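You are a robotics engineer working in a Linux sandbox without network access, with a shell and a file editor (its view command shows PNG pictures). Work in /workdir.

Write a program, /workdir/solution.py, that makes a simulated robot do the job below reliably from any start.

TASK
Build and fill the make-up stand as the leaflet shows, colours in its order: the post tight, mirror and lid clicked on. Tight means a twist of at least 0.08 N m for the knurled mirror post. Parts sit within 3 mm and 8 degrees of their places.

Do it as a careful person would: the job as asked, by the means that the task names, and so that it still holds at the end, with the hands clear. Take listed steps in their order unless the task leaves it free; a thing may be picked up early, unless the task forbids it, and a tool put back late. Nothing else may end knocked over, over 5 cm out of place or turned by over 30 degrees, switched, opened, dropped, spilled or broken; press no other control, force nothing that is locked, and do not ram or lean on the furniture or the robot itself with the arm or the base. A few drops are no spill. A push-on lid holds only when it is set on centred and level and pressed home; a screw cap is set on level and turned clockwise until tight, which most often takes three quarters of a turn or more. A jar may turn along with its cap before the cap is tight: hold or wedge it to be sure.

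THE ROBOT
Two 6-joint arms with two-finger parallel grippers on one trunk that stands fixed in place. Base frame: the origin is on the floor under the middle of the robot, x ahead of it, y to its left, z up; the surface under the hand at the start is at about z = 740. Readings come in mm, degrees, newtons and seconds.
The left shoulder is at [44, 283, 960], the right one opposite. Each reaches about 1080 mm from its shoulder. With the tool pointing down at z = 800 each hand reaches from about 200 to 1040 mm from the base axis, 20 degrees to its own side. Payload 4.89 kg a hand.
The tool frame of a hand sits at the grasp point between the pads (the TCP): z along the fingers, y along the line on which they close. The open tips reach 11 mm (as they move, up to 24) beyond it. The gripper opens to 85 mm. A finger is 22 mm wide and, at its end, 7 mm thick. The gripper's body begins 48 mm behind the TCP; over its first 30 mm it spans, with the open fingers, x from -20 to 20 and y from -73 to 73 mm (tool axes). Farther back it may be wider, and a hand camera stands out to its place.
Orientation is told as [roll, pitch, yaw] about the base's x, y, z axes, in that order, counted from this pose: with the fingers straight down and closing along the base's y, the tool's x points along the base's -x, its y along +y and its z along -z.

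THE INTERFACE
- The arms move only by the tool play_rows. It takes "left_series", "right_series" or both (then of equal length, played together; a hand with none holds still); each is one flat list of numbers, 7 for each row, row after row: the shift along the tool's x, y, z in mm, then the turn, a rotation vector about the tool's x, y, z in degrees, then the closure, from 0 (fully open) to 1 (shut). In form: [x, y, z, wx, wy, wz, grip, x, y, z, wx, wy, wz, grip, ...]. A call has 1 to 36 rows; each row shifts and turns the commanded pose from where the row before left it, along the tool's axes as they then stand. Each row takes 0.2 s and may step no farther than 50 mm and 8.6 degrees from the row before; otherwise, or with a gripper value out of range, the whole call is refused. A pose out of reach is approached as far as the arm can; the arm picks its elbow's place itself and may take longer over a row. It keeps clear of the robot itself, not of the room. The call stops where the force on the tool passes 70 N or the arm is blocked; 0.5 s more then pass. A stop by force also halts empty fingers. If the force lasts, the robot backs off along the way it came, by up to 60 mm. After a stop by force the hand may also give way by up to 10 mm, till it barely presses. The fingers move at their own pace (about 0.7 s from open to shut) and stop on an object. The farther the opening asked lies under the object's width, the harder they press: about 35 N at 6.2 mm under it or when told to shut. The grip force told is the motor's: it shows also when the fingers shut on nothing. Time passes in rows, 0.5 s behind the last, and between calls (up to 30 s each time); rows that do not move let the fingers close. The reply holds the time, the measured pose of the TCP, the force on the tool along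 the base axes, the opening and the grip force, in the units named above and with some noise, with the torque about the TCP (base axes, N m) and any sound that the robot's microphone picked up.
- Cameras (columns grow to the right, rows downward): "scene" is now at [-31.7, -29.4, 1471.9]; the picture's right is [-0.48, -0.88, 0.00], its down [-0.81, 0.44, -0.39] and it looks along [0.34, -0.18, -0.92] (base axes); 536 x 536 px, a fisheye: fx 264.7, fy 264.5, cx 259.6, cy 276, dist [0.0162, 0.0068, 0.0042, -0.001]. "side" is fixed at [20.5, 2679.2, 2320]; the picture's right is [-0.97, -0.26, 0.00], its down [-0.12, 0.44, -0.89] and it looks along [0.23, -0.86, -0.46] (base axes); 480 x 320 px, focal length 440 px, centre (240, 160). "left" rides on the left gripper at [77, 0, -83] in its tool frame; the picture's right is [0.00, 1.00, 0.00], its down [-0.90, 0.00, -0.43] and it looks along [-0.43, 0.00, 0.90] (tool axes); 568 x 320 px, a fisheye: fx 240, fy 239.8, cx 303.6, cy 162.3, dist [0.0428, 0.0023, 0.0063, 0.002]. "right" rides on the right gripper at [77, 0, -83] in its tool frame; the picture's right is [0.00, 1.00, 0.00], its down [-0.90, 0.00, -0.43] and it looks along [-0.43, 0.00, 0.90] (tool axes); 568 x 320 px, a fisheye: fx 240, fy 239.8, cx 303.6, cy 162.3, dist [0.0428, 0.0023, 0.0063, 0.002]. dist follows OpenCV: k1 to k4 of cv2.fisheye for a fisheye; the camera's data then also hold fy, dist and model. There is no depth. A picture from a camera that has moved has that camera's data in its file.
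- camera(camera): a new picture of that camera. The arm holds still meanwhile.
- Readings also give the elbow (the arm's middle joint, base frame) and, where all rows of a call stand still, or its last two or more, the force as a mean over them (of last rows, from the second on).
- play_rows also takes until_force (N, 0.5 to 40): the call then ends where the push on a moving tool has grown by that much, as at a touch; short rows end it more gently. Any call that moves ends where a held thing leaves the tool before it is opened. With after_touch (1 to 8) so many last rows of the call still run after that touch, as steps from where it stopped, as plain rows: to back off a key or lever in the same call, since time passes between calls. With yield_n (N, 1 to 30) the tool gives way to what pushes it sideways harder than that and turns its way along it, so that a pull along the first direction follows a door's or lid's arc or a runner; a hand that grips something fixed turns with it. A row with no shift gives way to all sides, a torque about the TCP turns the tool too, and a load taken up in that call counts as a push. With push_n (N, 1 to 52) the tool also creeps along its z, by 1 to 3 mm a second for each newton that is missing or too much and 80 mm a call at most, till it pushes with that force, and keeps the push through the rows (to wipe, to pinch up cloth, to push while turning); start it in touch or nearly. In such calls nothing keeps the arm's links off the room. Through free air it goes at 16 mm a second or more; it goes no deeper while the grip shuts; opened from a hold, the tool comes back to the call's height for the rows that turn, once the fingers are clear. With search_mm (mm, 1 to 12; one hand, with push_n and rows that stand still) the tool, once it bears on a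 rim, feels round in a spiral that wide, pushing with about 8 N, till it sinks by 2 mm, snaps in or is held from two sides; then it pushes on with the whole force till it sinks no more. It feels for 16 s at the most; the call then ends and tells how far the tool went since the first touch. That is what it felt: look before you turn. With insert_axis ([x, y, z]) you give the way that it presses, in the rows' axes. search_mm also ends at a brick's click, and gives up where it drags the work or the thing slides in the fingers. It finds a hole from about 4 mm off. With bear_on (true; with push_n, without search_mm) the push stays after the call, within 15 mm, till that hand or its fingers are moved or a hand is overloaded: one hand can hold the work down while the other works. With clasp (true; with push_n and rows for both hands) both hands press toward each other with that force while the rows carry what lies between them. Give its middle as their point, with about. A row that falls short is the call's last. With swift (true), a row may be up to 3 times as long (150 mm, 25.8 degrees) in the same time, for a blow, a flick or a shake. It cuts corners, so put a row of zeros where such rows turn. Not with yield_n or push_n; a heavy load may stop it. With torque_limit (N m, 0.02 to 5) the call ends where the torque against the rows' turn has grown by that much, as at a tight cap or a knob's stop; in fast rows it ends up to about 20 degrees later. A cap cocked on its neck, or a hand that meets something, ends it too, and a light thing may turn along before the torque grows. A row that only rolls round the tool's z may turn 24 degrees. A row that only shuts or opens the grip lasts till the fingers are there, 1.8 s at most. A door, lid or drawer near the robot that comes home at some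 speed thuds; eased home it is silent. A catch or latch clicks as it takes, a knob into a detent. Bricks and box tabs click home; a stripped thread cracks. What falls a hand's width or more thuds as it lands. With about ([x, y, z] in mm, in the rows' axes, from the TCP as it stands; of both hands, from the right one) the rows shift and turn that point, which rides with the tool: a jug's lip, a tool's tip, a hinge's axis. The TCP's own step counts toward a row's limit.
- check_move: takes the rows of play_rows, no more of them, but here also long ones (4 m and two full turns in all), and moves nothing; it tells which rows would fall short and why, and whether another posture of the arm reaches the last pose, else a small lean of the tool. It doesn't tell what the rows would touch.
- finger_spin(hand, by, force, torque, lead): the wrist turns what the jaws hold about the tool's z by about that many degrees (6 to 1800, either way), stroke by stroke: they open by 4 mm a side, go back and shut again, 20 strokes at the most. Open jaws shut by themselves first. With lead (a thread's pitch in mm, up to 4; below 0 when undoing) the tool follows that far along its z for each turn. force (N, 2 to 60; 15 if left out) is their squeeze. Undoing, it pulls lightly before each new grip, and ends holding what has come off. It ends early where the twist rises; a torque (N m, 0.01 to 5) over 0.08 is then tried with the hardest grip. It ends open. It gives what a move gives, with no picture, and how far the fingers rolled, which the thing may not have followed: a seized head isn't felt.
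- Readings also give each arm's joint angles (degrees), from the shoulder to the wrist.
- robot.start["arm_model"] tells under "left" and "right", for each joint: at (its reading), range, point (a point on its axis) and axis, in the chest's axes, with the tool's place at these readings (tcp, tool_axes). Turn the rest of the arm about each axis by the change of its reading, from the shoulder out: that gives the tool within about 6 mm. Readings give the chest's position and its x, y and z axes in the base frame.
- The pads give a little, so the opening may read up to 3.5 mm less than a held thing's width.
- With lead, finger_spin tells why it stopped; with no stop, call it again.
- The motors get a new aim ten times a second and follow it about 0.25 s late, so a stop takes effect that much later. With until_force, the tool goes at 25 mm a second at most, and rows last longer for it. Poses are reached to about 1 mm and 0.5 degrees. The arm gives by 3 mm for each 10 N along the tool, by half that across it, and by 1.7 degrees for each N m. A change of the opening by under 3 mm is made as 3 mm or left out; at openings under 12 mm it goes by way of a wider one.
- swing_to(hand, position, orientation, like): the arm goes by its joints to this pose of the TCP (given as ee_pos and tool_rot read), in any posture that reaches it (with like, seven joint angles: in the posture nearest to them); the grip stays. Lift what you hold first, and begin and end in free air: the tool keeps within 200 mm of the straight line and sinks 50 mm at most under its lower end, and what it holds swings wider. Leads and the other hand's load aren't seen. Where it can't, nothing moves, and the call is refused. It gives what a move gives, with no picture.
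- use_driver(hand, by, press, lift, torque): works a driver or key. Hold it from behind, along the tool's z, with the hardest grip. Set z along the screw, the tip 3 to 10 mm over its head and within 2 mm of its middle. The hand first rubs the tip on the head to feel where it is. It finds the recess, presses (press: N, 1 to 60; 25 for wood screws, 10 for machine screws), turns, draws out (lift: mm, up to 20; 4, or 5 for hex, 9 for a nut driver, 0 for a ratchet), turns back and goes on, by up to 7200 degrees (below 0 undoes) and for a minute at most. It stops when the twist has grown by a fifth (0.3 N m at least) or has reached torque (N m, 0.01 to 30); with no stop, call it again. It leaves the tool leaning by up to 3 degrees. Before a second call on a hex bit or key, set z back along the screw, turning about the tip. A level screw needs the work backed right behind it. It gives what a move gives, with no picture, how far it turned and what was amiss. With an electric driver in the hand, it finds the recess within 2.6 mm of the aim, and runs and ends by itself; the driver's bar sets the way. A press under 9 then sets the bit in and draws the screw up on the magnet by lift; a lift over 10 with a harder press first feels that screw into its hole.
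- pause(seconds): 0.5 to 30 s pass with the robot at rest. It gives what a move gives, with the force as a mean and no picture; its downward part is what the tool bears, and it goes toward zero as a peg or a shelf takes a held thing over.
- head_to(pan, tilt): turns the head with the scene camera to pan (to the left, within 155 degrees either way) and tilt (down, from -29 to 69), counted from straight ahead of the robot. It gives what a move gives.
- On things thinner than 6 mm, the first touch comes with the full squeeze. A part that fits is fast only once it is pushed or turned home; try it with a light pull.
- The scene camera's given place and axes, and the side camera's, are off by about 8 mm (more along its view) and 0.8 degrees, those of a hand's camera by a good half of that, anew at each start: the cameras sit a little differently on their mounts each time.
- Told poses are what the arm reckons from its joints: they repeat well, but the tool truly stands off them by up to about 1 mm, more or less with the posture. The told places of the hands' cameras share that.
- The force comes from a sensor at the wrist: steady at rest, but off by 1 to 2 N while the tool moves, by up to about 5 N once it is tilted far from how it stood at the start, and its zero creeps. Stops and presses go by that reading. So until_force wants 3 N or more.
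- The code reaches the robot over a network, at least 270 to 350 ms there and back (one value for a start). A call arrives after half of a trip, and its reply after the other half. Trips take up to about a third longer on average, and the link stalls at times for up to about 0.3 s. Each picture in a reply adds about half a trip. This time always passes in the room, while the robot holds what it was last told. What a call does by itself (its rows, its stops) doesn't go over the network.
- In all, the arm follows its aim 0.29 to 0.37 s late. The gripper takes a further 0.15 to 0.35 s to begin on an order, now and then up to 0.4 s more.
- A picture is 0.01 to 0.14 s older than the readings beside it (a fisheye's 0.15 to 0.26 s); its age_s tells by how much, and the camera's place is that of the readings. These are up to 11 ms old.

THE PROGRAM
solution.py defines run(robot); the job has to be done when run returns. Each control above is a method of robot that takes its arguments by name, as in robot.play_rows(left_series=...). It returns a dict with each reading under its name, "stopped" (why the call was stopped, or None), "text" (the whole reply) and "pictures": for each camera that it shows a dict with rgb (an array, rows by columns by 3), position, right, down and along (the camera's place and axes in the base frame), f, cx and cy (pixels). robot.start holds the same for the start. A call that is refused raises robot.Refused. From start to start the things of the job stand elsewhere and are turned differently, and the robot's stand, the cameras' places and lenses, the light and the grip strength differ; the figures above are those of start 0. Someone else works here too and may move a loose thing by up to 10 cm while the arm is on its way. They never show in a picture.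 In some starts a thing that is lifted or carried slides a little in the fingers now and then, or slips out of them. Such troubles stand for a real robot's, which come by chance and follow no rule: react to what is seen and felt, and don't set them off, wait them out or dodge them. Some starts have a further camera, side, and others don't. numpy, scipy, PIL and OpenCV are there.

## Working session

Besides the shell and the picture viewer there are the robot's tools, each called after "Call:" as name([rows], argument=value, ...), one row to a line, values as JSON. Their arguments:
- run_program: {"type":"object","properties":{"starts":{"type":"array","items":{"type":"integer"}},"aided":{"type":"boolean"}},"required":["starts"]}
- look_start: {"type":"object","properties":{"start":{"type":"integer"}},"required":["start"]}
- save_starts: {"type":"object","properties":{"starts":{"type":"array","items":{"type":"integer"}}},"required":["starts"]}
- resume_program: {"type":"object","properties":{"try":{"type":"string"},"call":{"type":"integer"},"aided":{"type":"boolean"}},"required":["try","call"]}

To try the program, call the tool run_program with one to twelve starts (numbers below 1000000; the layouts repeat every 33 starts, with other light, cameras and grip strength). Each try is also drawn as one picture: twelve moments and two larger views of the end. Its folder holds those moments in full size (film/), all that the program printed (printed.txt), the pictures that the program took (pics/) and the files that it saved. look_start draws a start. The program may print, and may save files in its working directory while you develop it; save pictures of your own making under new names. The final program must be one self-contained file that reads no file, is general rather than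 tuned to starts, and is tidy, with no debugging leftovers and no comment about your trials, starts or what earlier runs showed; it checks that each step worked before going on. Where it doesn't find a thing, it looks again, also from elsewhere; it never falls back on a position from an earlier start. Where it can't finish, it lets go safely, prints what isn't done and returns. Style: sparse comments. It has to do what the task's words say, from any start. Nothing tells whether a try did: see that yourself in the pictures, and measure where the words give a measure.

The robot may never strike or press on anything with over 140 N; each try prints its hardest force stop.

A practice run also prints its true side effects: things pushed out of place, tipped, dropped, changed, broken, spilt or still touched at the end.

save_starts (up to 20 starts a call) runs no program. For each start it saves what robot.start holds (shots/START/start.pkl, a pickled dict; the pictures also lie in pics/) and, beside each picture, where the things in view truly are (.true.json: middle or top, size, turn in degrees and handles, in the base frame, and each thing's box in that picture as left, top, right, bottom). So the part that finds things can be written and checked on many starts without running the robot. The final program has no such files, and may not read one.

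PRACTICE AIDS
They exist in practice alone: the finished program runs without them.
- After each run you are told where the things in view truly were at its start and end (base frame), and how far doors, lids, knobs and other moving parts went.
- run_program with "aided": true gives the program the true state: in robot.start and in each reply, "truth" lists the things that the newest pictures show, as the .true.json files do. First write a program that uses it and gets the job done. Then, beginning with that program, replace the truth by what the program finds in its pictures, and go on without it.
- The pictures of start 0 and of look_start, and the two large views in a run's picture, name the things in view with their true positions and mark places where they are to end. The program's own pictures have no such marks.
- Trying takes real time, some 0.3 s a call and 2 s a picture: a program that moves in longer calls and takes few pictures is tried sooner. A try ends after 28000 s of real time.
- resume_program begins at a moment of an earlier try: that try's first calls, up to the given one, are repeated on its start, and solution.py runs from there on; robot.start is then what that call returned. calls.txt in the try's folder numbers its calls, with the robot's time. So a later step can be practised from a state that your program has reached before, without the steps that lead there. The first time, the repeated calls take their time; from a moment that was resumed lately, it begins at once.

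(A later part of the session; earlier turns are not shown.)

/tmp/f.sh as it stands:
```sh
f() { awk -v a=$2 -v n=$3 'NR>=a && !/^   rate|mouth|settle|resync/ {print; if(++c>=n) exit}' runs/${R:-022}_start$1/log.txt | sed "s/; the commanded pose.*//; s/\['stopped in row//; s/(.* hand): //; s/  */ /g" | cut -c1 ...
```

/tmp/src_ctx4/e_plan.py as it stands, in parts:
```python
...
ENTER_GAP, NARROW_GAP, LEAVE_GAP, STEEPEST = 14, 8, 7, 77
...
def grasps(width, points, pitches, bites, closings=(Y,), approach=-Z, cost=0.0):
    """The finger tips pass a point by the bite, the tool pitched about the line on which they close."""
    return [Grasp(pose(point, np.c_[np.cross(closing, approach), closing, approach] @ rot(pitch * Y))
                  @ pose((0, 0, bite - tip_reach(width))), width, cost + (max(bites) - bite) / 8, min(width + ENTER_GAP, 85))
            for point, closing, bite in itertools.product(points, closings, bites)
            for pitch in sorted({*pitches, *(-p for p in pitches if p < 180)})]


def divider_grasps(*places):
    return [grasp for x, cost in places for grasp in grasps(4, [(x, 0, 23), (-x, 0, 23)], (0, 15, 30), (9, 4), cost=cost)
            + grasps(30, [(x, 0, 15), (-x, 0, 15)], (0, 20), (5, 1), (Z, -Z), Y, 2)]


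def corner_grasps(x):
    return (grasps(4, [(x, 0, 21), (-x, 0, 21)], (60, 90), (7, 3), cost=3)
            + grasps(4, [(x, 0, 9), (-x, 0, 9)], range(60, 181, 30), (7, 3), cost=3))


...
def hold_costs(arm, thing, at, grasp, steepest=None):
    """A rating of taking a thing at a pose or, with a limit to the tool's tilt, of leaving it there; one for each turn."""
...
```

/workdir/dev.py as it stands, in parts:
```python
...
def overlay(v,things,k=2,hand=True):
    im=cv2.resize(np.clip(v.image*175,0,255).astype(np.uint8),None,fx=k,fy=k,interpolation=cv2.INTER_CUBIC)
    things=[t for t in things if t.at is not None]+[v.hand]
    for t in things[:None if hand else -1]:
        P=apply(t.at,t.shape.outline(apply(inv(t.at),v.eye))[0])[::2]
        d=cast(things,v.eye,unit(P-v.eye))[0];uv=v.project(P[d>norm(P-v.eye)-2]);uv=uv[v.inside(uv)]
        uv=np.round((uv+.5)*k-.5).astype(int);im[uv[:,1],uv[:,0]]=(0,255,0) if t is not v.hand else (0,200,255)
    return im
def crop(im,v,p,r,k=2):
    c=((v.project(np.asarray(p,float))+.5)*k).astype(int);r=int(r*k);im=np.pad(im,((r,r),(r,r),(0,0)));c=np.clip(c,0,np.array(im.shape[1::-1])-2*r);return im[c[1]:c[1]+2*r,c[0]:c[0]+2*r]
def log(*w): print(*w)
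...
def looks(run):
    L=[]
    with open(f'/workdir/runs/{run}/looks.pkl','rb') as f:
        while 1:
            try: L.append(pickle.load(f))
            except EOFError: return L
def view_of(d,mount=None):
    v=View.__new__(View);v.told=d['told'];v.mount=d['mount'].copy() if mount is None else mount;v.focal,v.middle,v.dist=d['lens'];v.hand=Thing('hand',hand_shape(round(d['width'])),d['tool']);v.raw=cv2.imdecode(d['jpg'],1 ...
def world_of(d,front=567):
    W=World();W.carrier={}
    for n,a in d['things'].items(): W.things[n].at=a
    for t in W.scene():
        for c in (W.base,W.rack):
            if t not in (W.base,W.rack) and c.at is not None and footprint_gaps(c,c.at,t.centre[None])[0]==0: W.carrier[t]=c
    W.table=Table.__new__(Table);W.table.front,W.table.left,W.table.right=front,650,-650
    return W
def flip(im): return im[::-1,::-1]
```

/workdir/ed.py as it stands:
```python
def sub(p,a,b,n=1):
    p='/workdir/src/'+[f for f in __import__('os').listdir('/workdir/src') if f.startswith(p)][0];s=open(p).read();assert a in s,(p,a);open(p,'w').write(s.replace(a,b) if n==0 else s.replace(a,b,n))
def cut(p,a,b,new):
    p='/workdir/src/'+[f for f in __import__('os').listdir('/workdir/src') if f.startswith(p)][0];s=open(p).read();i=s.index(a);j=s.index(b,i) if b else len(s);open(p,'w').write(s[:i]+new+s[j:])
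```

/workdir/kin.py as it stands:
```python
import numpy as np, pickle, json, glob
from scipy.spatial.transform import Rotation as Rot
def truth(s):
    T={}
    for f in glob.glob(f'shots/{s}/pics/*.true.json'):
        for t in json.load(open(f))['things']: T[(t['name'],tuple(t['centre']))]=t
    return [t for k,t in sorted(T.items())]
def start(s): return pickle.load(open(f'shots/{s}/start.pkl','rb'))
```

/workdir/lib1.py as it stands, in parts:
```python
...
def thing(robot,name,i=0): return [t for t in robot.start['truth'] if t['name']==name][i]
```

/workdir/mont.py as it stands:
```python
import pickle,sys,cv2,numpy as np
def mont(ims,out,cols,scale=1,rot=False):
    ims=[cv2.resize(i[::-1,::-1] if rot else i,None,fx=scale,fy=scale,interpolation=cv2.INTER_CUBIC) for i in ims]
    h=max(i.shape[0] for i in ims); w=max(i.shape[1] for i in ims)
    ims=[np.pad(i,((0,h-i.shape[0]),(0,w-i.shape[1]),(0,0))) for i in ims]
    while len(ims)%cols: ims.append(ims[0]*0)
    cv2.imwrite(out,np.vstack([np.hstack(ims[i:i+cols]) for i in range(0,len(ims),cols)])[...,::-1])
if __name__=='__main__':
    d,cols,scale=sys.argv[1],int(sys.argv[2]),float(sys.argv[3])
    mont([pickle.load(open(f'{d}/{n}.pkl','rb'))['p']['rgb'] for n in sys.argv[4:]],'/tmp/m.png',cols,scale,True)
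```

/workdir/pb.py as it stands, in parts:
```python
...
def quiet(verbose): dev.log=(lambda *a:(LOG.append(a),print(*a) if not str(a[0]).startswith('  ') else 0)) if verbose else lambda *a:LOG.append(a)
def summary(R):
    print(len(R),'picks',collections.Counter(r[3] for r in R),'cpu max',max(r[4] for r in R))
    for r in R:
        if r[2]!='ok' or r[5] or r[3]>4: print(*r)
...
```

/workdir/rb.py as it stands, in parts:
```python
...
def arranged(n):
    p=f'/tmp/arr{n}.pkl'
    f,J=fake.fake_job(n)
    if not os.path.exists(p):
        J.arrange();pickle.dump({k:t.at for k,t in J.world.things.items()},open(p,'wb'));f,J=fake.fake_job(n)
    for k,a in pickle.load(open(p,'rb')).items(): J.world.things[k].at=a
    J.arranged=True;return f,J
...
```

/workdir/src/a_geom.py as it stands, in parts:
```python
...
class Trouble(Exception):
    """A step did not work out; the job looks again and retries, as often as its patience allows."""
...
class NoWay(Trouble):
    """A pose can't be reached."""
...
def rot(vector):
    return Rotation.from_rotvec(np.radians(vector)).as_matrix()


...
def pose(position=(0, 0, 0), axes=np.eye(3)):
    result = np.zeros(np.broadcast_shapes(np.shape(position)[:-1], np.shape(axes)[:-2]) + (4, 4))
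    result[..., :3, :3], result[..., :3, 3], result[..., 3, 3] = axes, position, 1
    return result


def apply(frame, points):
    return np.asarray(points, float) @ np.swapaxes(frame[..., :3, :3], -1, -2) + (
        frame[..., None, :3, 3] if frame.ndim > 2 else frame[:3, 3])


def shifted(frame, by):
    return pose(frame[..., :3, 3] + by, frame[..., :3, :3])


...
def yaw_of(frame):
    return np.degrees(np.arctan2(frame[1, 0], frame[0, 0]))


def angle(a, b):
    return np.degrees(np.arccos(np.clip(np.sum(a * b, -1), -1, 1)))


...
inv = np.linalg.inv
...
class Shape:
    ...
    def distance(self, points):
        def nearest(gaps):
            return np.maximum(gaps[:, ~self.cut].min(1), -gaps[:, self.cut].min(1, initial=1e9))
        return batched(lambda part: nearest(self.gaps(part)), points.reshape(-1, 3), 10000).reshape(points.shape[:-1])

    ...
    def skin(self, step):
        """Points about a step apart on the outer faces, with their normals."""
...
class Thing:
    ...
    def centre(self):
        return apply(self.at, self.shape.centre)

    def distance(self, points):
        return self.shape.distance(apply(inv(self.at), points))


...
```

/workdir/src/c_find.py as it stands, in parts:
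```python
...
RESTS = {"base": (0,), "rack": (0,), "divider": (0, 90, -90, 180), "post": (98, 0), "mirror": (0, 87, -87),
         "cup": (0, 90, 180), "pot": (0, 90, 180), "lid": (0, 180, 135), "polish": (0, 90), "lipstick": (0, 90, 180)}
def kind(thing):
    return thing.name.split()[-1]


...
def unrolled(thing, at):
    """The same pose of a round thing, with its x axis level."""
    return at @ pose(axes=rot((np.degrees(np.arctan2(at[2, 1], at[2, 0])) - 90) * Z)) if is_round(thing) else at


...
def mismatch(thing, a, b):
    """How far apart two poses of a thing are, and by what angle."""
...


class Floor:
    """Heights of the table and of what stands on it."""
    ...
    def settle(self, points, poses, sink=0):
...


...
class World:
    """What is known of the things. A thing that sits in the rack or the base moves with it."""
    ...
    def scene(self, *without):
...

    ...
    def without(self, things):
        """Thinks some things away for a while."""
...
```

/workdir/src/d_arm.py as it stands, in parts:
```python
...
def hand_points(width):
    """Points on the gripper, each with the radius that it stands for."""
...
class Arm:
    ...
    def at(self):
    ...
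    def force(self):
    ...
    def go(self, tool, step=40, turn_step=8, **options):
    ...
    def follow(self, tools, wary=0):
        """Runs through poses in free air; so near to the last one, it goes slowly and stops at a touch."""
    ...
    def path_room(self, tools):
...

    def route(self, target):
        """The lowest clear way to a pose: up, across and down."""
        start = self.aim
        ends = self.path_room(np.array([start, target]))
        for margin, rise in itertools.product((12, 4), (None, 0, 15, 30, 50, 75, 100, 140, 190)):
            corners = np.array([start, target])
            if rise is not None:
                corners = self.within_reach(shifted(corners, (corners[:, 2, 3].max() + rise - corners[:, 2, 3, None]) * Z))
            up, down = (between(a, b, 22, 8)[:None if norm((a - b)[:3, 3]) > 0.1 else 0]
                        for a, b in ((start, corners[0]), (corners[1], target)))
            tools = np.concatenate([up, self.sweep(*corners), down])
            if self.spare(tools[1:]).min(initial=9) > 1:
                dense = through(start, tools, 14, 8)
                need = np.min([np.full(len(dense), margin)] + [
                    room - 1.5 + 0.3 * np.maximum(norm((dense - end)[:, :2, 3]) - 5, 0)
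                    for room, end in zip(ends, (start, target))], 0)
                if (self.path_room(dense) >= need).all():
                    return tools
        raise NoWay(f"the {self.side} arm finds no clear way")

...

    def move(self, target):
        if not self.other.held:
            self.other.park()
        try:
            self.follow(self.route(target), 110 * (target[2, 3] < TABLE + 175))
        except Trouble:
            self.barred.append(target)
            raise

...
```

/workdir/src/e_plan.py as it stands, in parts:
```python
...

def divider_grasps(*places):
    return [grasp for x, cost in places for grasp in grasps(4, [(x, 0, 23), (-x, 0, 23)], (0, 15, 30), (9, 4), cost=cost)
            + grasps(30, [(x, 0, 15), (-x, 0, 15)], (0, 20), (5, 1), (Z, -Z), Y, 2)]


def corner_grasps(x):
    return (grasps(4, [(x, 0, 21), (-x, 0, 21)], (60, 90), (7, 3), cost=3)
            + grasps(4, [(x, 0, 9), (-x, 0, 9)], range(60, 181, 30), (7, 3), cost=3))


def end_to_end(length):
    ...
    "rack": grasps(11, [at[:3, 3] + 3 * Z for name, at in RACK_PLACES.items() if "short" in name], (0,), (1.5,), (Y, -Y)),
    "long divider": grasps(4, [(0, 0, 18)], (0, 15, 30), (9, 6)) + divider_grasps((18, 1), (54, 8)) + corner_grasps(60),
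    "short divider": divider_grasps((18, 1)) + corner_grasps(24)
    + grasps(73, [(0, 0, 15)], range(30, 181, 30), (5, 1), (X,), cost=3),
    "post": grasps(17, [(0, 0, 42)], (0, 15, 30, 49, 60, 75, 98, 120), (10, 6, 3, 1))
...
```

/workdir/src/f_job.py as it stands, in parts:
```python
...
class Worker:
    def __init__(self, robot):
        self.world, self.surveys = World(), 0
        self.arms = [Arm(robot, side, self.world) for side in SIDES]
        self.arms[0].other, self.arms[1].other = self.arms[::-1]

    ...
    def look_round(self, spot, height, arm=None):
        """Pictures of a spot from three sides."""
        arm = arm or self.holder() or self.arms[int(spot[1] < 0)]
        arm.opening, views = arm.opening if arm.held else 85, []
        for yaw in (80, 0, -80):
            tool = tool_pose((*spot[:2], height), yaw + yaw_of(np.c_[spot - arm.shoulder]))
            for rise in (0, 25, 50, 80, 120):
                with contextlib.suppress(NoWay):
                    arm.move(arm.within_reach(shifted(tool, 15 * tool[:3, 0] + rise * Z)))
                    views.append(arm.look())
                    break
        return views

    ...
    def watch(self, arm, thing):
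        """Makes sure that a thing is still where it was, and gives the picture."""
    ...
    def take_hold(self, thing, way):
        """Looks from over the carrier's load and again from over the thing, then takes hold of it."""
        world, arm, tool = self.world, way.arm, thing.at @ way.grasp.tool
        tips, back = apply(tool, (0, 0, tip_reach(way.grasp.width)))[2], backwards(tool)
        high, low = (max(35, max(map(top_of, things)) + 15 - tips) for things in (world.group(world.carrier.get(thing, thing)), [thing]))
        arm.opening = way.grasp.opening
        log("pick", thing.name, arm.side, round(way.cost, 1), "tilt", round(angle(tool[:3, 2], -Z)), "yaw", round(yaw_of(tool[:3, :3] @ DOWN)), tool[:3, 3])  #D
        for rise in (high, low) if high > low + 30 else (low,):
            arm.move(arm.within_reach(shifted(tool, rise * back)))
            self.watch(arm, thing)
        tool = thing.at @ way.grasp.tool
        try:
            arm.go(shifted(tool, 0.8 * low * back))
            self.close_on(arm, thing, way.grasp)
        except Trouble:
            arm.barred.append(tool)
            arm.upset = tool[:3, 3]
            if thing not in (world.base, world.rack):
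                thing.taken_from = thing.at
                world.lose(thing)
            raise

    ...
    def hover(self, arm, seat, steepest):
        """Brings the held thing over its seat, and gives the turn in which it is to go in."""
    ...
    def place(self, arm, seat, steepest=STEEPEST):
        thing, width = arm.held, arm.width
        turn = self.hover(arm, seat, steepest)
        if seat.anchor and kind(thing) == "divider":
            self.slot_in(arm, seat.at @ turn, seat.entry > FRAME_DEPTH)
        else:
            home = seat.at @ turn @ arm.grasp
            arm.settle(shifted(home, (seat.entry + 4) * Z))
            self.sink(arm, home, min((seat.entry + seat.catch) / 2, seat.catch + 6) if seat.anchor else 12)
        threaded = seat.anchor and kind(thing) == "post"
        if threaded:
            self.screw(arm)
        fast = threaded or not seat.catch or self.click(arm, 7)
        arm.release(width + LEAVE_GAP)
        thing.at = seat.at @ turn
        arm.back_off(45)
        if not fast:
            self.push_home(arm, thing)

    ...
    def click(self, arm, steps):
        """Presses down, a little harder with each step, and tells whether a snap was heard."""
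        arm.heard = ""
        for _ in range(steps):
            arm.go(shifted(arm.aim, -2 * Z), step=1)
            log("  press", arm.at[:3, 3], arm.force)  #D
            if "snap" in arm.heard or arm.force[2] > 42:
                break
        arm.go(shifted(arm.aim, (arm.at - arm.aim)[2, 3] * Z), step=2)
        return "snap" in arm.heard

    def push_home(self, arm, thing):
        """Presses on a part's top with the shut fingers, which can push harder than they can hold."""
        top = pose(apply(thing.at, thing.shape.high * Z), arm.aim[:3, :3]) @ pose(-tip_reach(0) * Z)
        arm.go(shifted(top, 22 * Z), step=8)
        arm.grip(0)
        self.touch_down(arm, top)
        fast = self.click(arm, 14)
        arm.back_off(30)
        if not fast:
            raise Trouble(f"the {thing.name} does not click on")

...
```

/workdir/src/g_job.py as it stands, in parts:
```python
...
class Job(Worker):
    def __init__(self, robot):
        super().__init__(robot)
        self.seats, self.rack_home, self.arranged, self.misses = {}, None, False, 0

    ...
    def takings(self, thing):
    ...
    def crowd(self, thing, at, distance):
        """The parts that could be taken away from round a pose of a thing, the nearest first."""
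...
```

```bash
cd /workdir; cat > /tmp/e.py <<'E'
import sys; sys.path.insert(0,'/workdir')
from ed import *
sub('d','''    def route(self, target):
        """The lowest clear way to a pose: up, across and down."""
        start = self.aim
        ends = self.path_room(np.array([start, target]))
''','''    def route(self, target, least=-1):
        """The lowest clear way to a pose that has at least so much room: up, across and down."""
        start = self.aim
        ends = self.path_room(np.array([start, target]))
        if ends[1] < least:
            raise NoWay(f"the {self.side} hand has no room there")
''')
sub('d','''    def move(self, target):''','''    def move(self, target, **options):''')
sub('d','self.follow(self.route(target), 110','self.follow(self.route(target, **options), 110')
sub('f','15 * tool[:3, 0] + rise * Z)))','15 * tool[:3, 0] + rise * Z)), least=8)')
sub('f','''        arm.heard = ""
        for _ in range(steps):
            arm.go(shifted(arm.aim, -2 * Z), step=1)
            log("  press", arm.at[:3, 3], arm.force)  #D
            if "snap" in arm.heard or arm.force[2] > 42:
                break
''','''        for _ in range(steps):
            arm.go(shifted(arm.aim, -2 * Z), step=1)
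            log("  press", arm.at[:3, 3], arm.force)  #D
            if "snap" in arm.heard or arm.force[2] > 42:
                break
''')
sub('f','''        turn = self.hover(arm, seat, steepest)
''','''        turn, arm.heard = self.hover(arm, seat, steepest), ""
''')
E
python /tmp/e.py; cat > /tmp/q.py <<'E'
import sys; sys.path.insert(0,'/workdir')
from dev import *
ims=[]
for r,ii in (('127',(21,22,24)),('129',(21,22,24))):
  L=looks('022_start'+r)
  for i in ii:
    d=L[i];W=world_of(L[24]);v=view_of(d);t=W.things['long divider']
    if t.at is None: W=world_of(L[i]);t=W.things['long divider']
    c=apply(W.base.at,(0,-30,25))
    ims.append(flip(crop(overlay(v,[t] if i==22 else [],3,hand=False),v,c,85,3)))
  print([x for x in d['truth'] if 'long' in x['name']]);W=world_of(L[22]);print(inv(W.base.at)@W.things['long divider'].at)
mont(ims,'/tmp/m.png',3)
E
python /tmp/q.py 2>&1 | cut -c1-200
```

```text
[{'name': 'long divider', 'centre': [811.0, -44.0, 764.0], 'size': [145.0, 4.0, 30.0], 'yaw': -81.0, 'tilt': 90, 'foot_top_z': [754.0, 775.0]}]
[[ 0.99  0.12  0.05 -6.35]
 [ 0.06 -0.05 -1.   -0.47]
 [-0.11  0.99 -0.06 23.99]
 [ 0.    0.    0.    1.  ]]
[{'name': 'long divider', 'centre': [841.0, 51.0, 764.0], 'size': [145.0, 4.0, 30.0], 'yaw': -62.0, 'tilt': 90, 'foot_top_z': [754.0, 775.0]}]
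[[ -0.99   0.11  -0.04   4.6 ]
 [  0.04  -0.04  -1.   -24.49]
 [ -0.11  -0.99   0.03  22.85]
 [  0.     0.     0.     1.  ]]
```

View /tmp/m.png

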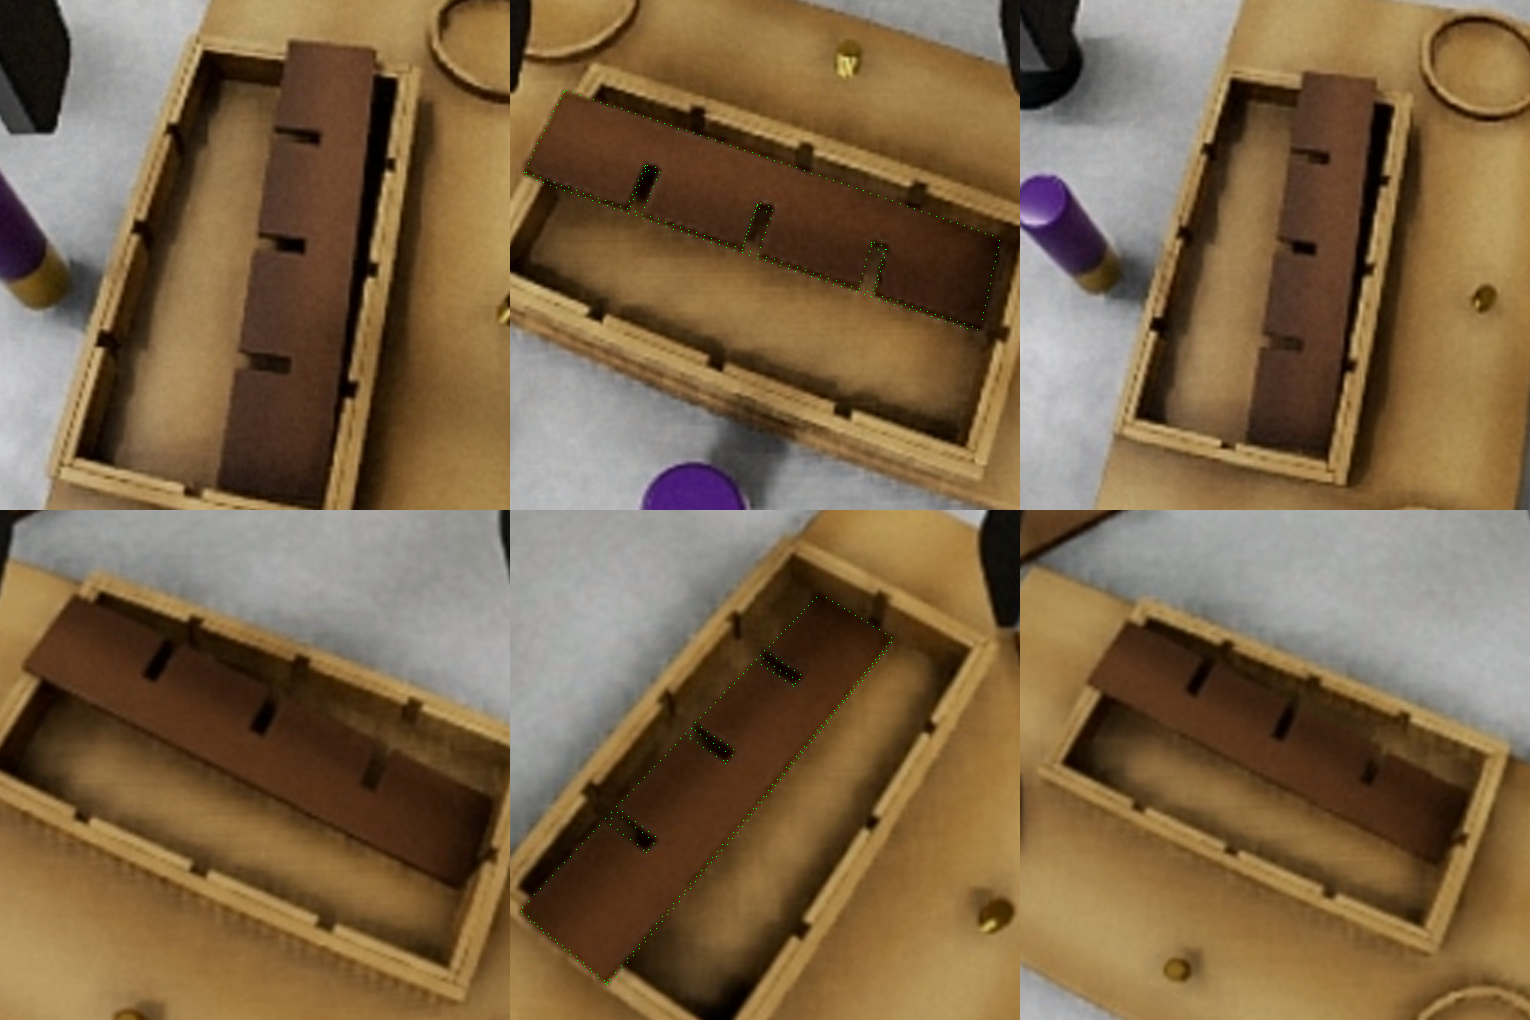

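```bash
cd /workdir; cat pb.py rb.py | cut -c1-260
```

```text
"""pb.py [v] ids : planning benchmark on the drop cases with the poses of found.pkl"""
from bench import *
import fake
dev.fit=dev.support=lambda *a:0
F={r[0]:r for r in pickle.load(open('found.pkl','rb'))};LOG=[]
def job_of(c):
    f,J=fake.fake_job(0);W0,T,_=setup(c);W=J.world;d=c['looks'][0]
    for n,t in W.things.items(): t.at=W0.things[n].at
    W.table,W.fixtures=W0.table,W0.fixtures;W.carrier={W.things[a]:W.things[b] for a,b in d['carriers'].items()}
    T=W.things[c['name']];T.at=F[c['id']][-1];W.carrier.pop(T,None);J.arranged=True
    for t in list(J.seats):
        if t is T: break
        if t in J.undone() and not (c['name'],t.name)==('lid','pot'): del J.seats[t]
    for t in list(J.seats):
        if t.at is None: del J.seats[t]
    return f,J,T
def go(f,J,T,name):
    LOG.clear();t0=time.time()
    try: J.persist(lambda:J.advance(J.undone()[0]),lambda:T not in J.undone());res='ok'
    except Trouble as e: res=str(e)
    except Exception as e: res=repr(e)+str(traceback.extract_tb(e.__traceback__)[-1][1:3])
    return name,T.name,res,sum(a[0]=='pick' for a in LOG),round(time.time()-t0),{str(a[1]) for a in LOG if a[0]=='TROUBLE'}
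def case(c): return go(*job_of(c),c['id'][4:])
import traceback
def quiet(verbose): dev.log=(lambda *a:(LOG.append(a),print(*a) if not str(a[0]).startswith('  ') else 0)) if verbose else lambda *a:LOG.append(a)
def summary(R):
    print(len(R),'picks',collections.Counter(r[3] for r in R),'cpu max',max(r[4] for r in R))
    for r in R:
        if r[2]!='ok' or r[5] or r[3]>4: print(*r)
if __name__=='__main__':
    A=sys.argv[1:];verbose='v' in A;A=[a for a in A if a!='v'];quiet(verbose)
    S=[c for c in C if F[c['id']][2]>SURE and (not A or any(c['id'].endswith(a) or c['name'].endswith(a) for a in A))]
    summary(list(map(case,S)) if verbose else multiprocessing.Pool(2).map(case,S,1))
"""rb.py [v] from to | ids: random drop poses on the stand-in"""
from pb import *
import os
def arranged(n):
    p=f'/tmp/arr{n}.pkl'
    f,J=fake.fake_job(n)
    if not os.path.exists(p):
        J.arrange();pickle.dump({k:t.at for k,t in J.world.things.items()},open(p,'wb'));f,J=fake.fake_job(n)
    for k,a in pickle.load(open(p,'rb')).items(): J.world.things[k].at=a
    J.arranged=True;return f,J
def make(i):
    f,J=arranged(i%33);W=J.world;g=np.random.default_rng(i);parts=list(J.seats);k=g.integers(len(parts));T=parts[k]
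    for t in parts[:k]: t.at=J.seats[t].at;W.carrier[t]=W.base
    W.carrier.pop(T,None);a,b=T.centre,J.seats[T].at[:3,3];O=W.scene(T);fl=Floor(O);sk=T.shape.skin(2)[0]
    while 1:
        p=a+(b-a)*np.clip(g.uniform(0,1.4),0,1)+g.normal(0,g.choice((20,60,120)),3);R=RESTS[kind(T)]
        ax=rot(g.uniform(0,360)*Z)@rot((g.choice([t for t in R if 45<abs(t)<140]) if g.random()<.8 else g.choice(R))*X)
        at=fl.settle(sk,pose(p-ax@T.shape.centre,ax)[None])[0];P=apply(at,sk);c=apply(at,T.shape.centre)
        if W.table.margin(P).min()<0 or clearance(P[None]+Z,0*sk[:,0],W.fixtures)[0]<.5: continue
        touch=P[P[:,2]-fl.heights[fl.cells(P)]<1.5]
        if P[:,2].min()>772 or norm(touch[:,:2].mean(0)-c[:2])>T.shape.size*(.6 if kind(T) in('post','mirror','polish','lid') and P[:,2].min()<741 else .3): continue
        if P[:,2].min()<741 and g.random()<.5:
            d=np.r_[unit(g.normal(size=2)),0]
            for s in range(0,150,2):
                if clearance((P+d*(s+2)+Z)[None],0*sk[:,0],O+W.fixtures,table_factor=9)[0]<.3:
                    if W.table.margin(P+d*s).min()>0: at=shifted(at,d*s)
                    break
        T.at=unrolled(T,at);return f,J,T
def rand(i):
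    f,J,T=make(i);d=(apply(inv(J.world.base.at),T.centre).round().tolist(),round(T.centre[0]),round(angle(T.at[:3,2],Z)));return go(f,J,T,(i,)+d)
if __name__=='__main__':
    A=sys.argv[1:];verbose='v' in A;quiet(verbose);A=[a for a in A if a!='v']
    S=range(*map(int,A[0].split('-'))) if '-' in A[0] else list(map(int,A))
    summary(list(map(rand,S)) if verbose else multiprocessing.Pool(2).map(rand,S,1))
```

```bash
cd /workdir; cat > sb.py <<'E'
"""sb.py [v] from-to | ids: parts that fall near their seat and come to a leaning rest; can they be taken?"""
from rb import *
def make2(i):
    f,J=arranged(i%33);W=J.world;g=np.random.default_rng(i);parts=list(J.seats);k=i%len(parts);T=parts[k]
    for t in parts[:k]: t.at=J.seats[t].at;W.carrier[t]=W.base
    W.carrier.pop(T,None);S=J.seats[T].at;O=W.scene(T);fl=Floor(O);sk=T.shape.skin(2)[0];R=RESTS[kind(T)]
    while 1:
        tilt=g.choice([t for t in R if 45<abs(t)<140]) if kind(T)!='lid' else g.choice(R)
        yaw=yaw_of(S)+(g.normal(0,15) if kind(T) in('divider','mirror') else g.uniform(0,360))
        ax=rot(yaw*Z)@rot(tilt*X);p=S[:3,3]+g.normal(0,15,3)+(ax[:,2]*(1,1,0))*T.shape.high[2]*.6
        at=fl.settle(sk,pose(p-ax@T.shape.centre,ax)[None])[0]
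        for it in range(150):
            s=g.choice((.3,1,3));c=apply(at,T.shape.centre);A=rot(g.normal(0,s,(30,3))*(1,1,.1))@at[:3,:3]
            tr=fl.settle(sk,pose(c+g.normal(0,.1*s,(30,3))-A@T.shape.centre,A));h=apply(tr,T.shape.centre[None])[:,0,2]
            if h.min()<c[2]: at=tr[h.argmin()]
        if apply(at,T.shape.centre)[2]<800 and mismatch(T,at,S)[0]>5: break
    T.at=unrolled(T,at);return f,J,T
def near(i):
    f,J,T=make2(i);d=(apply(inv(J.world.base.at),T.centre).round().tolist(),round(angle(T.at[:3,2],Z)))
    if 'full' in sys.argv: return go(f,J,T,(i,)+d)
    ok=J.takings(T)
    if not ok:
        with J.world.without(J.crowd(T,T.at,90)[:4]): ok=J.takings(T)
    return (i,)+d,T.name,'ok' if ok else 'NO',0,0,set()
if __name__=='__main__':
    A=sys.argv[1:];verbose='v' in A;quiet(verbose);A=[a for a in A if a not in('v','full')]
    S=range(*map(int,A[0].split('-'))) if '-' in A[0] else list(map(int,A))
    summary(list(map(near,S)) if verbose else multiprocessing.Pool(2).map(near,S,1))
E
export OMP_NUM_THREADS=1 OPENBLAS_NUM_THREADS=1; time timeout 570 python sb.py 0-340 2>&1 | cut -c1-150 | sort -t')' -k2 | tail -70
```

```text
real	9m30.033s
user	0m0.644s
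sys	0m0.160s
```

```bash
cd /workdir; pkill -f sb.py; ls /tmp/arr*.pkl | wc -l; sed -i 's/sk=T.shape.skin(2)\[0\];R=RESTS\[kind(T)\]$/sk=T.shape.uncut.skin(3)[0];R=RESTS[kind(T)]/; s/for it in range(150)/for it in range(80)/; s/    while 1:/    for _ in range(10):/' sb.py; export OMP_NUM_THREADS=1 OPENBLAS_NUM_THREADS=1; time timeout 200 python sb.py 0-17 2>&1 | cut -c1-150
```

```text
33
17 picks Counter({0: 17}) cpu max 0
(0, [-9.0, -13.0, 24.0], 90) long divider NO 0 0 set()
(5, [18.0, 113.0, 28.0], 98) mirror NO 0 0 set()
real	0m26.181s
user	0m48.019s
sys	0m0.558s
```

```bash
cd /workdir; cat > /tmp/e.py <<'E'
import sys; sys.path.insert(0,'/workdir')
from ed import *
cut('e','def divider_grasps','def corner_grasps','''def divider_grasps(*places):
    return [grasp for x, cost in places for grasp in grasps(4, [(x, 0, 23), (-x, 0, 23)], (0, 15, 30), (9, 4), cost=cost)
            + flat_grasps(x, (0, 20), (5, 1), 2)]


def flat_grasps(x, pitches, bites, cost):
    return grasps(30, [(x, 0, 15), (-x, 0, 15)], pitches, bites, (Z, -Z), Y, cost)


''')
sub('e','divider_grasps((18, 1), (54, 8)) + corner_grasps(60),','divider_grasps((18, 1), (54, 8)) + corner_grasps(60)\n    + flat_grasps(69, (0, 8), (1, -1), 6),')
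sub('e','divider_grasps((18, 1)) + corner_grasps(24)\n','divider_grasps((18, 1)) + corner_grasps(24) + flat_grasps(33, (0, 12), (1, -1), 6)\n')
E
python /tmp/e.py; export OMP_NUM_THREADS=1 OPENBLAS_NUM_THREADS=1; time timeout 570 python sb.py 0-340 2>&1 | cut -c1-150 | sort -t')' -k2 | tail -70
```

```text
340 picks Counter({0: 340}) cpu max 0
(239, [9.0, -36.0, 44.0], 79) first short divider NO 0 0 set()
(127, [82.0, 71.0, 28.0], 122) lid NO 0 0 set()
(161, [69.0, 52.0, 29.0], 137) lid NO 0 0 set()
(331, [155.0, 49.0, 15.0], 136) lid NO 0 0 set()
(107, [-16.0, -10.0, 50.0], 90) mirror NO 0 0 set()
(124, [-7.0, 98.0, 23.0], 107) mirror NO 0 0 set()
(141, [36.0, -8.0, 50.0], 90) mirror NO 0 0 set()
(158, [6.0, -17.0, 50.0], 90) mirror NO 0 0 set()
(175, [2.0, 134.0, 8.0], 92) mirror NO 0 0 set()
(192, [-13.0, 131.0, 25.0], 73) mirror NO 0 0 set()
(209, [11.0, 95.0, 23.0], 108) mirror NO 0 0 set()
(22, [30.0, 90.0, 21.0], 107) mirror NO 0 0 set()
(243, [18.0, 125.0, 14.0], 99) mirror NO 0 0 set()
(260, [-28.0, 79.0, 39.0], 126) mirror NO 0 0 set()
(294, [1.0, -15.0, 50.0], 90) mirror NO 0 0 set()
(311, [25.0, -6.0, 50.0], 90) mirror NO 0 0 set()
(39, [6.0, 102.0, 23.0], 105) mirror NO 0 0 set()
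(5, [18.0, 113.0, 28.0], 98) mirror NO 0 0 set()
(56, [-20.0, -6.0, 50.0], 90) mirror NO 0 0 set()
(73, [-19.0, 112.0, 20.0], 106) mirror NO 0 0 set()
(99, [31.0, 17.0, 38.0], 115) orange lipstick NO 0 0 set()
(180, [-23.0, 12.0, 39.0], 120) orange polish NO 0 0 set()
(265, [34.0, 16.0, 44.0], 107) orange polish NO 0 0 set()
(61, [23.0, 24.0, 39.0], 120) orange polish NO 0 0 set()
(130, [47.0, 25.0, 38.0], 118) pink polish NO 0 0 set()
(249, [4.0, -94.0, 13.0], 99) pink polish NO 0 0 set()
(334, [32.0, 38.0, 33.0], 109) pink polish NO 0 0 set()
(62, [50.0, 44.0, 32.0], 107) pink polish NO 0 0 set()
(118, [41.0, -90.0, 14.0], 96) purple lipstick NO 0 0 set()
(305, [98.0, -28.0, 24.0], 90) purple lipstick NO 0 0 set()
(131, [2.0, 17.0, 38.0], 114) purple polish NO 0 0 set()
(264, [-49.0, 6.0, 40.0], 105) red polish NO 0 0 set()
(326, [83.0, -28.0, 27.0], 138) third short divider NO 0 0 set()
real	8m29.326s
user	16m40.016s
sys	0m3.282s
```

```bash
cd /workdir; . /tmp/f.sh; g() { grep -n -B$3 -A1 -E "$2" runs/022_start$1/log.txt | grep -v -E '   rate|mouth|settle|notch|resync|chest|head pan|joint|elbow' | sed "s/; the commanded pose.*//; s/\['stopped in row//; s/(.* hand): //; s/  */ /g" | cut -c1-150; echo ==; }; g 126 'no support' 22; g 155 'no support' 26; g 130 'met something' 16; g 139 'met something|polish down' 12 | head -50
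```

```text
593- look 122 left 1972.5 [846.6 -39.1 954.6]
594- track base 0.5 [ 0.43 1.06 -0. ]
595- in hand 0.62 slide -6.0 swing 0 unslid 0.55 0.24 [ 3. 0.64 -5.21] [ 0.05 0. -0.1 ]
596-place mirror left 3.1 yaw -148 [853.11 -34.1 816.5 ]
597- look 123 left 1977.2 [847.3 -37.1 948.3]
598- track base 0.49 [0.15 0.38 0. ]
599- in hand 0.64 slide 0.0 swing 0 unslid 0.64 0.24 [ 0.01 -0.18 -0. ] [ 0.03 0. -0.08]
600- look 124 left 1982.7 [847.8 -36.9 931.6]
601- track base 0.51 [0.08 0.07 0. ]
602- in hand 0.61 slide 9.0 swing 0 unslid 0.59 0.25 [-4.46 -0.2 7.83] [ 0.02 0.01 -0.06]
603-place mirror left 3.1 yaw -148 [853.34 -33.66 816.5 ]
604- look 125 left 1987.6 [847.9 -36.8 957.1]
605- track base 0.48 [ 0.14 -0.13 -0. ]
606- in hand 0.68 slide 0.0 swing 0 unslid 0.68 0.27 [-0. 0.16 -0.02] [ 0.01 -0. 0.04]
607- look 126 left 1993.2 [847.4 -36.8 940.3]
608- track base 0.49 [-0.32 -0.21 -0. ]
609- in hand 0.69 slide 0.0 swing 0 unslid 0.69 0.27 [0. 0.1 0.01] [ 0.02 0. -0.04]
612- left 2000.4 [847.1 -36.8 925.4] [ 1.6 -0.1 0.7] 11.9 []
613- lowered [ 3.08 -0.26 -4. ]
614-NOCLICK
615:TROUBLE the hand finds no support
616-pick mirror right 3.4 tilt 15 yaw 32 [849.74 -36.1 919.28]
==
291- look 75 left 1318.2 [882.8 -45.6 958.6]
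292- track mirror 0.73 [ 0.62 -2.94 0. ]
293- gripped 12.0 [ 0.09 -0.21 -0.18] [ 1. -1.2 0.5]
294-place mirror left 2.9 yaw -75 [884.11 -53.28 816.5 ]
295- look 76 left 1329.4 [881.9 -46. 954.9]
296- track base 0.6 [-0.21 -0.08 -0. ]
297- in hand 0.66 slide 0.0 swing 0 unslid 0.66 0.32 [ 0.01 -0.63 -0. ] [ 0.03 0. -0.09]
298- look 77 left 1335.1 [882.7 -46.3 937.8]
299- track base 0.61 [ 0.23 -0.12 -0. ]
300- in hand 0.65 slide 0.0 swing 0 unslid 0.65 0.36 [-0.01 -0.09 -0.03] [ 0.05 -0. -0.09]
304- left 1342.5 [882.8 -45.5 928.2] [ 0.4 -1.3 0.3] 12.0 []
305- lowered [-4.88 0.13 -9.15]
306- left 1360.1 [882.7 -46. 924.7] [ 4.3 -1.6 5.3] 12.0 ['the left tool went since the first touch: [0.0, -0.7, -3.4]']
307- press [882.5 -46.1 924.6] [ 3.1 -1.6 8.4]
308- press [882.4 -46. 924.6] [ 3.2 -1.3 11.2]
309- press [882.4 -45.8 924.6] [ 2.7 -0.9 14.5]
310- press [882.5 -45.7 924.5] [ 2.7 -0.8 16.7]
311- press [882.7 -45.3 923.4] [ 1.8 -1.6 16.9]
312- press [882.9 -45. 921.1] [ 2.3 -2.3 17.9]
313- press [882.9 -45.6 919.1] [ 2. -1.6 18.2]
314- left 1373.6 [883. -45.9 918.9] [ 1.4 -1.7 0.4] 19.1 ['heard: thud']
316:TROUBLE the hand finds no support
317-pick mirror left 5.7 tilt 30 yaw -75 [882.15 -46.19 917.75]
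==
689- look 141 left 1923.5 [742.4 235.3 829.8]
690- look 142 left 1929.6 [733.5 252.9 830.3]
691- look 143 left 1935.7 [749. 264. 829.8]
698-locate post 0.98 (array([748., 248., 751.]), 98)
699-pick post left 6.1 tilt 7 yaw -87 [750.13 216.47 770.41]
700- left 1952.1 [751.2 239.6 824.1] [-1.7 1.1 0.9] 46.4 []
701-short left [750.13 216.47 809.22] [751.2 239.6 824.1] stopped in row 2 the force on the tool changed by as much as was asked
704-stopped in row 2 the force on the tool changed by as much as was asked
705:TROUBLE the left hand met something
706- look 144 left 1965.7 [745.9 226.4 949.6]
==
1094-locate pink polish 1.01 (array([866., -45., 772.]), 111)
1095- right 2966.5 [871.2 -59.3 865. ] [ 0.4 -0.9 0.5] 85.0 []
1096-short right [870.18 -59.65 847.94] [871.2 -59.3 865. ] stopped in row 29 the force on the tool changed by as much as was asked
1100-stopped in row 29 the force on the tool changed by as much as was asked
1101:TROUBLE the right hand met something
1102- look 191 right 2974.5 [874.8 -73.8 949.9]
--
1155-place pink polish right 4.4 yaw 75 [ 880. -316. 758.88]
1156-place pink polish right 5.6 yaw -30 [674.54 165.46 758.88]
1157-place pink polish right 4.0 yaw 15 [664. 140. 758.88]
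1158-place pink polish right 4.0 yaw 60 [674.54 114.54 758.88]
1159-place pink polish right 5.0 yaw -75 [640. -4. 758.88]
1160-place pink polish right 4.5 yaw -60 [614.54 -14.54 758.88]
1161-place pink polish right 4.0 yaw 15 [604. -40. 758.88]
1162-place pink polish right 4.1 yaw 60 [614.54 -65.46 758.88]
1163-place pink polish right 9.5 yaw -45 [ 914.54 -274.54 758.88]
1164-place pink polish right 5.5 yaw -15 [ 904. -300. 758.88]
1165-place pink polish right 4.1 yaw 30 [ 914.54 -325.46 758.88]
1166-place pink polish right 4.5 yaw 105 [ 940. -336. 758.88]
1167:TROUBLE there is no place to put the pink polish down
==
```

```bash
cd /workdir; . /tmp/f.sh; python tv.py 022_start126 121 128 mirror 2>&1 | cut -c1-200; f 126 584 8; f 126 616 6; for d in runs/022_*; do awk '/^place/{n=$2} /NOCLICK/{if(n=="mirror"){c=1}} c&&/snap|TROUBLE/{print FILENAME, $0; c=0}' $d/log.txt | cut -c6-130; done; echo; for d in runs/02[12]_* runs/019*; do awk '/^place/{n=$2;f=""} /^  press/{f=$NF} /snap/{printf "%s:%s ", substr(n,1,1), f}' $d/log.txt; done | tr -d ']'
```

```text
121 l base [ 0.2  0.7 -0.3] 0.3 tilt 0 0 |
122 l base [ 0.1 -0.7 -0.1] 0.3 tilt 0 0 |
123 l base [-0.7 -0.1 -0.6] 0.2 tilt 0 0 |
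124 l base [-1.   0.2 -0.7] 0.2 tilt 0 0 |
125 l base [-1.   0.2 -0.8] 0.2 tilt 0 0 |
126 l base [-1.1  0.  -0.8] 0.3 tilt 0 0 |
127 r base [ 0.9 -0.  -0.4] 0.3 tilt 0 0 |
128 r base [ 0.3  0.9 -0.1] 0.3 tilt 0 0 |
locate mirror 0.74 (array([1090., 355., 778.]), 54)
pick mirror left 6.4 tilt 24 yaw 1 [1055.58 352.96 812.78]
 look 121 left 1950.5 [1055.6 352. 864.7]
 track mirror 0.87 [ 0.81 -0.15 0. ]
 gripped 11.9 [ 0.23 -0. 0.54] [ 1.8 -0.3 0. ]
place mirror left 3.8 yaw -148 [852.6 -35.21 816.5 ]
 look 122 left 1972.5 [846.6 -39.1 954.6]
 track base 0.5 [ 0.43 1.06 -0. ]

pick mirror right 3.4 tilt 15 yaw 32 [849.74 -36.1 919.28]
 look 127 right 2037.0 [850. -35.8 962.3]
 track mirror 0.12 [ -2.05 -12. -0. ]
locate mirror 0.38 (array([ 922., -106., 794.]), 0)
 look 128 right 2044.1 [855.5 -60.4 930. ]
 look 129 right 2050.5 [837.9 -52.2 930.4]

022_start126/log.txt TROUBLE the hand finds no support
022_start127/log.txt    left 1260.2 [878.3 -28.9 946.3] [-0.1  1.2 22.7] 0.0 ['heard: snap']
022_start128/log.txt    left 1788.4 [842.7  47.3 945.3] [-2.6  0.9 25.5] 0.0 ['heard: snap']
022_start129/log.txt    left 1268.3 [760.3  -3.7 945.8] [-1.   1.  21.2] 0.0 ['heard: snap']
022_start130/log.txt    right 2489.7 [734.3 117.5 945.6] [-1.3 -2.  21. ] 0.0 ['heard: snap']
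022_start131/log.txt    left 1710.6 [761.1   4.6 946.5] [-1.9  2.1 20.9] 0.0 ['heard: snap']
022_start139/log.txt    left 1715.8 [856.4 -17.6 946.1] [-1.7  0.4 22. ] 0.0 ['heard: snap']
022_start142/log.txt    left 1585.5 [853.7 -33.6 945.5] [-1.8  2.7 22.1] 0.0 ['heard: snap']

m:19.7 l:9.3 m:20.5 l:11.5 m: l:10.7 m:19.1 l:8.9 m:19.4 l:9.1 m:20.6 l:11.7 m:20.4 l:11.7 m:21.3 l: m:19.1 l:6.5 m:19.3 l:10.1 m:21.3 l:10.4 m:19.1 l:10.3 m:20.9 l:11.8 l:7.4 m: l: m:22.5 l:11.9 m: l:7.4 m:19.6 l: m:18.8 m:20.4 l: m:19.6 l:10.1 m:20.6 m: l: l:7.6 m: l: m:19.6 l:10.8 m:19.8 l: m:20.1 l: m: l:10.8 l:9.3 m:19.3 
```

```bash
cd /workdir; cat > /tmp/e.py <<'E'
import sys; sys.path.insert(0,'/workdir')
from ed import *
sub('f','''        fast = threaded or not seat.catch or self.click(arm, 7)
''','''        fast = threaded or not seat.catch or self.click(arm, 7)
        if not fast and not self.misses:
            raise Trouble(f"the {thing.name} does not click on")
''')
sub('f','self.world, self.surveys = World(), 0','self.world, self.surveys, self.misses = World(), 0, 0')
sub('g','self.seats, self.rack_home, self.arranged, self.misses = {}, None, False, 0','self.seats, self.rack_home, self.arranged = {}, None, False')
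sub('f','''        top = pose(apply(thing.at, thing.shape.high * Z)''','''        self.watch(arm, thing)
        top = pose(apply(thing.at, thing.shape.high * Z)''')
E
python /tmp/e.py; cat > /tmp/q.py <<'E'
import sys; sys.path.insert(0,'/workdir')
from sb import *
quiet(False)
EX={'mirror':{(z,p,b,r):grasps(18,[(0,0,z)],(p,),(b,),(rot(r*Z)@X,-rot(r*Z)@X),rot(r*Z)@Y) for z in (6,0,-5) for p in (0,20,40,60) for b in (4,1) for r in (-30,0,30)},
 'polish':{(z,p,b):grasps(28 if z<35 else 16,[(0,0,z)],(p,),(b,)) for z in (0,8,25,48,64,73) for p in range(30,166,15) for b in (1,)},
 'lipstick':{(z,p,b):grasps(21,[(0,0,z)],(p,),(b,)) for z in (0,8,36,64,73) for p in range(30,166,15) for b in (0,)},
 'lid':{(z,p,b):grasps(18 if z>15 else 48,[(0,0,z)],(p,),(b,)) for z in (7.5,22,28) for p in range(0,181,15) for b in (0,)}}
def one(i):
    f,J,T=make2(i);ok=[]
    for key,G in EX[kind(T)].items():
        for g in G:
            g=g._replace(opening=g.width+NARROW_GAP);P,r=hand_points(round(g.opening))
            if (T.shape.distance(apply(g.tool,P))-r).min()>.9:
                with J.world.without(J.crowd(T,T.at,90)[:4]):
                    if any(hold_costs(a,T,T.at,g).min()<np.inf for a in J.arms): ok.append(key);break
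    return i,T.name,len(ok),ok[:7]
for r in multiprocessing.Pool(2).map(one,[127,161,331,107,124,141,158,175,192,209,22,243,260,294,311,39,5,56,73,99,180,265,61,130,249,334,62,118,305,131,264],1): print(*r)
E
export OMP_NUM_THREADS=1 OPENBLAS_NUM_THREADS=1; time timeout 570 python /tmp/q.py 2>&1 | cut -c1-170
```

```text
127 lid 0 []
161 lid 0 []
331 lid 0 []
107 mirror 0 []
124 mirror 0 []
141 mirror 2 [(6, 0, 4, -30), (6, 0, 1, -30)]
158 mirror 0 []
175 mirror 0 []
192 mirror 0 []
209 mirror 0 []
22 mirror 0 []
243 mirror 0 []
260 mirror 11 [(6, 60, 1, -30), (0, 60, 4, -30), (0, 60, 1, -30), (0, 60, 1, 0), (-5, 40, 4, 30), (-5, 40, 1, 30), (-5, 60, 4, -30)]
294 mirror 0 []
311 mirror 0 []
39 mirror 0 []
5 mirror 0 []
56 mirror 10 [(6, 0, 4, 30), (6, 0, 1, 30), (0, 0, 4, 30), (0, 0, 1, 30), (0, 20, 4, 30), (0, 20, 1, 30), (-5, 0, 4, 30)]
73 mirror 1 [(6, 0, 1, -30)]
99 orange lipstick 0 []
180 orange polish 9 [(0, 105, 1), (0, 120, 1), (0, 135, 1), (0, 150, 1), (0, 165, 1), (8, 120, 1), (8, 135, 1)]
265 orange polish 0 []
61 orange polish 7 [(0, 120, 1), (0, 135, 1), (0, 150, 1), (0, 165, 1), (8, 135, 1), (8, 150, 1), (8, 165, 1)]
130 pink polish 8 [(0, 120, 1), (0, 135, 1), (0, 150, 1), (0, 165, 1), (8, 120, 1), (8, 135, 1), (8, 150, 1)]
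249 pink polish 0 []
334 pink polish 4 [(64, 75, 1), (64, 90, 1), (73, 75, 1), (73, 90, 1)]
62 pink polish 6 [(0, 135, 1), (0, 150, 1), (8, 150, 1), (64, 60, 1), (73, 60, 1), (73, 75, 1)]
118 purple lipstick 5 [(36, 75, 0), (64, 75, 0), (64, 90, 0), (73, 75, 0), (73, 90, 0)]
305 purple lipstick 0 []
131 purple polish 0 []
264 red polish 5 [(0, 105, 1), (0, 120, 1), (0, 135, 1), (0, 150, 1), (8, 105, 1)]
real	0m28.210s
user	0m54.459s
sys	0m0.462s
```

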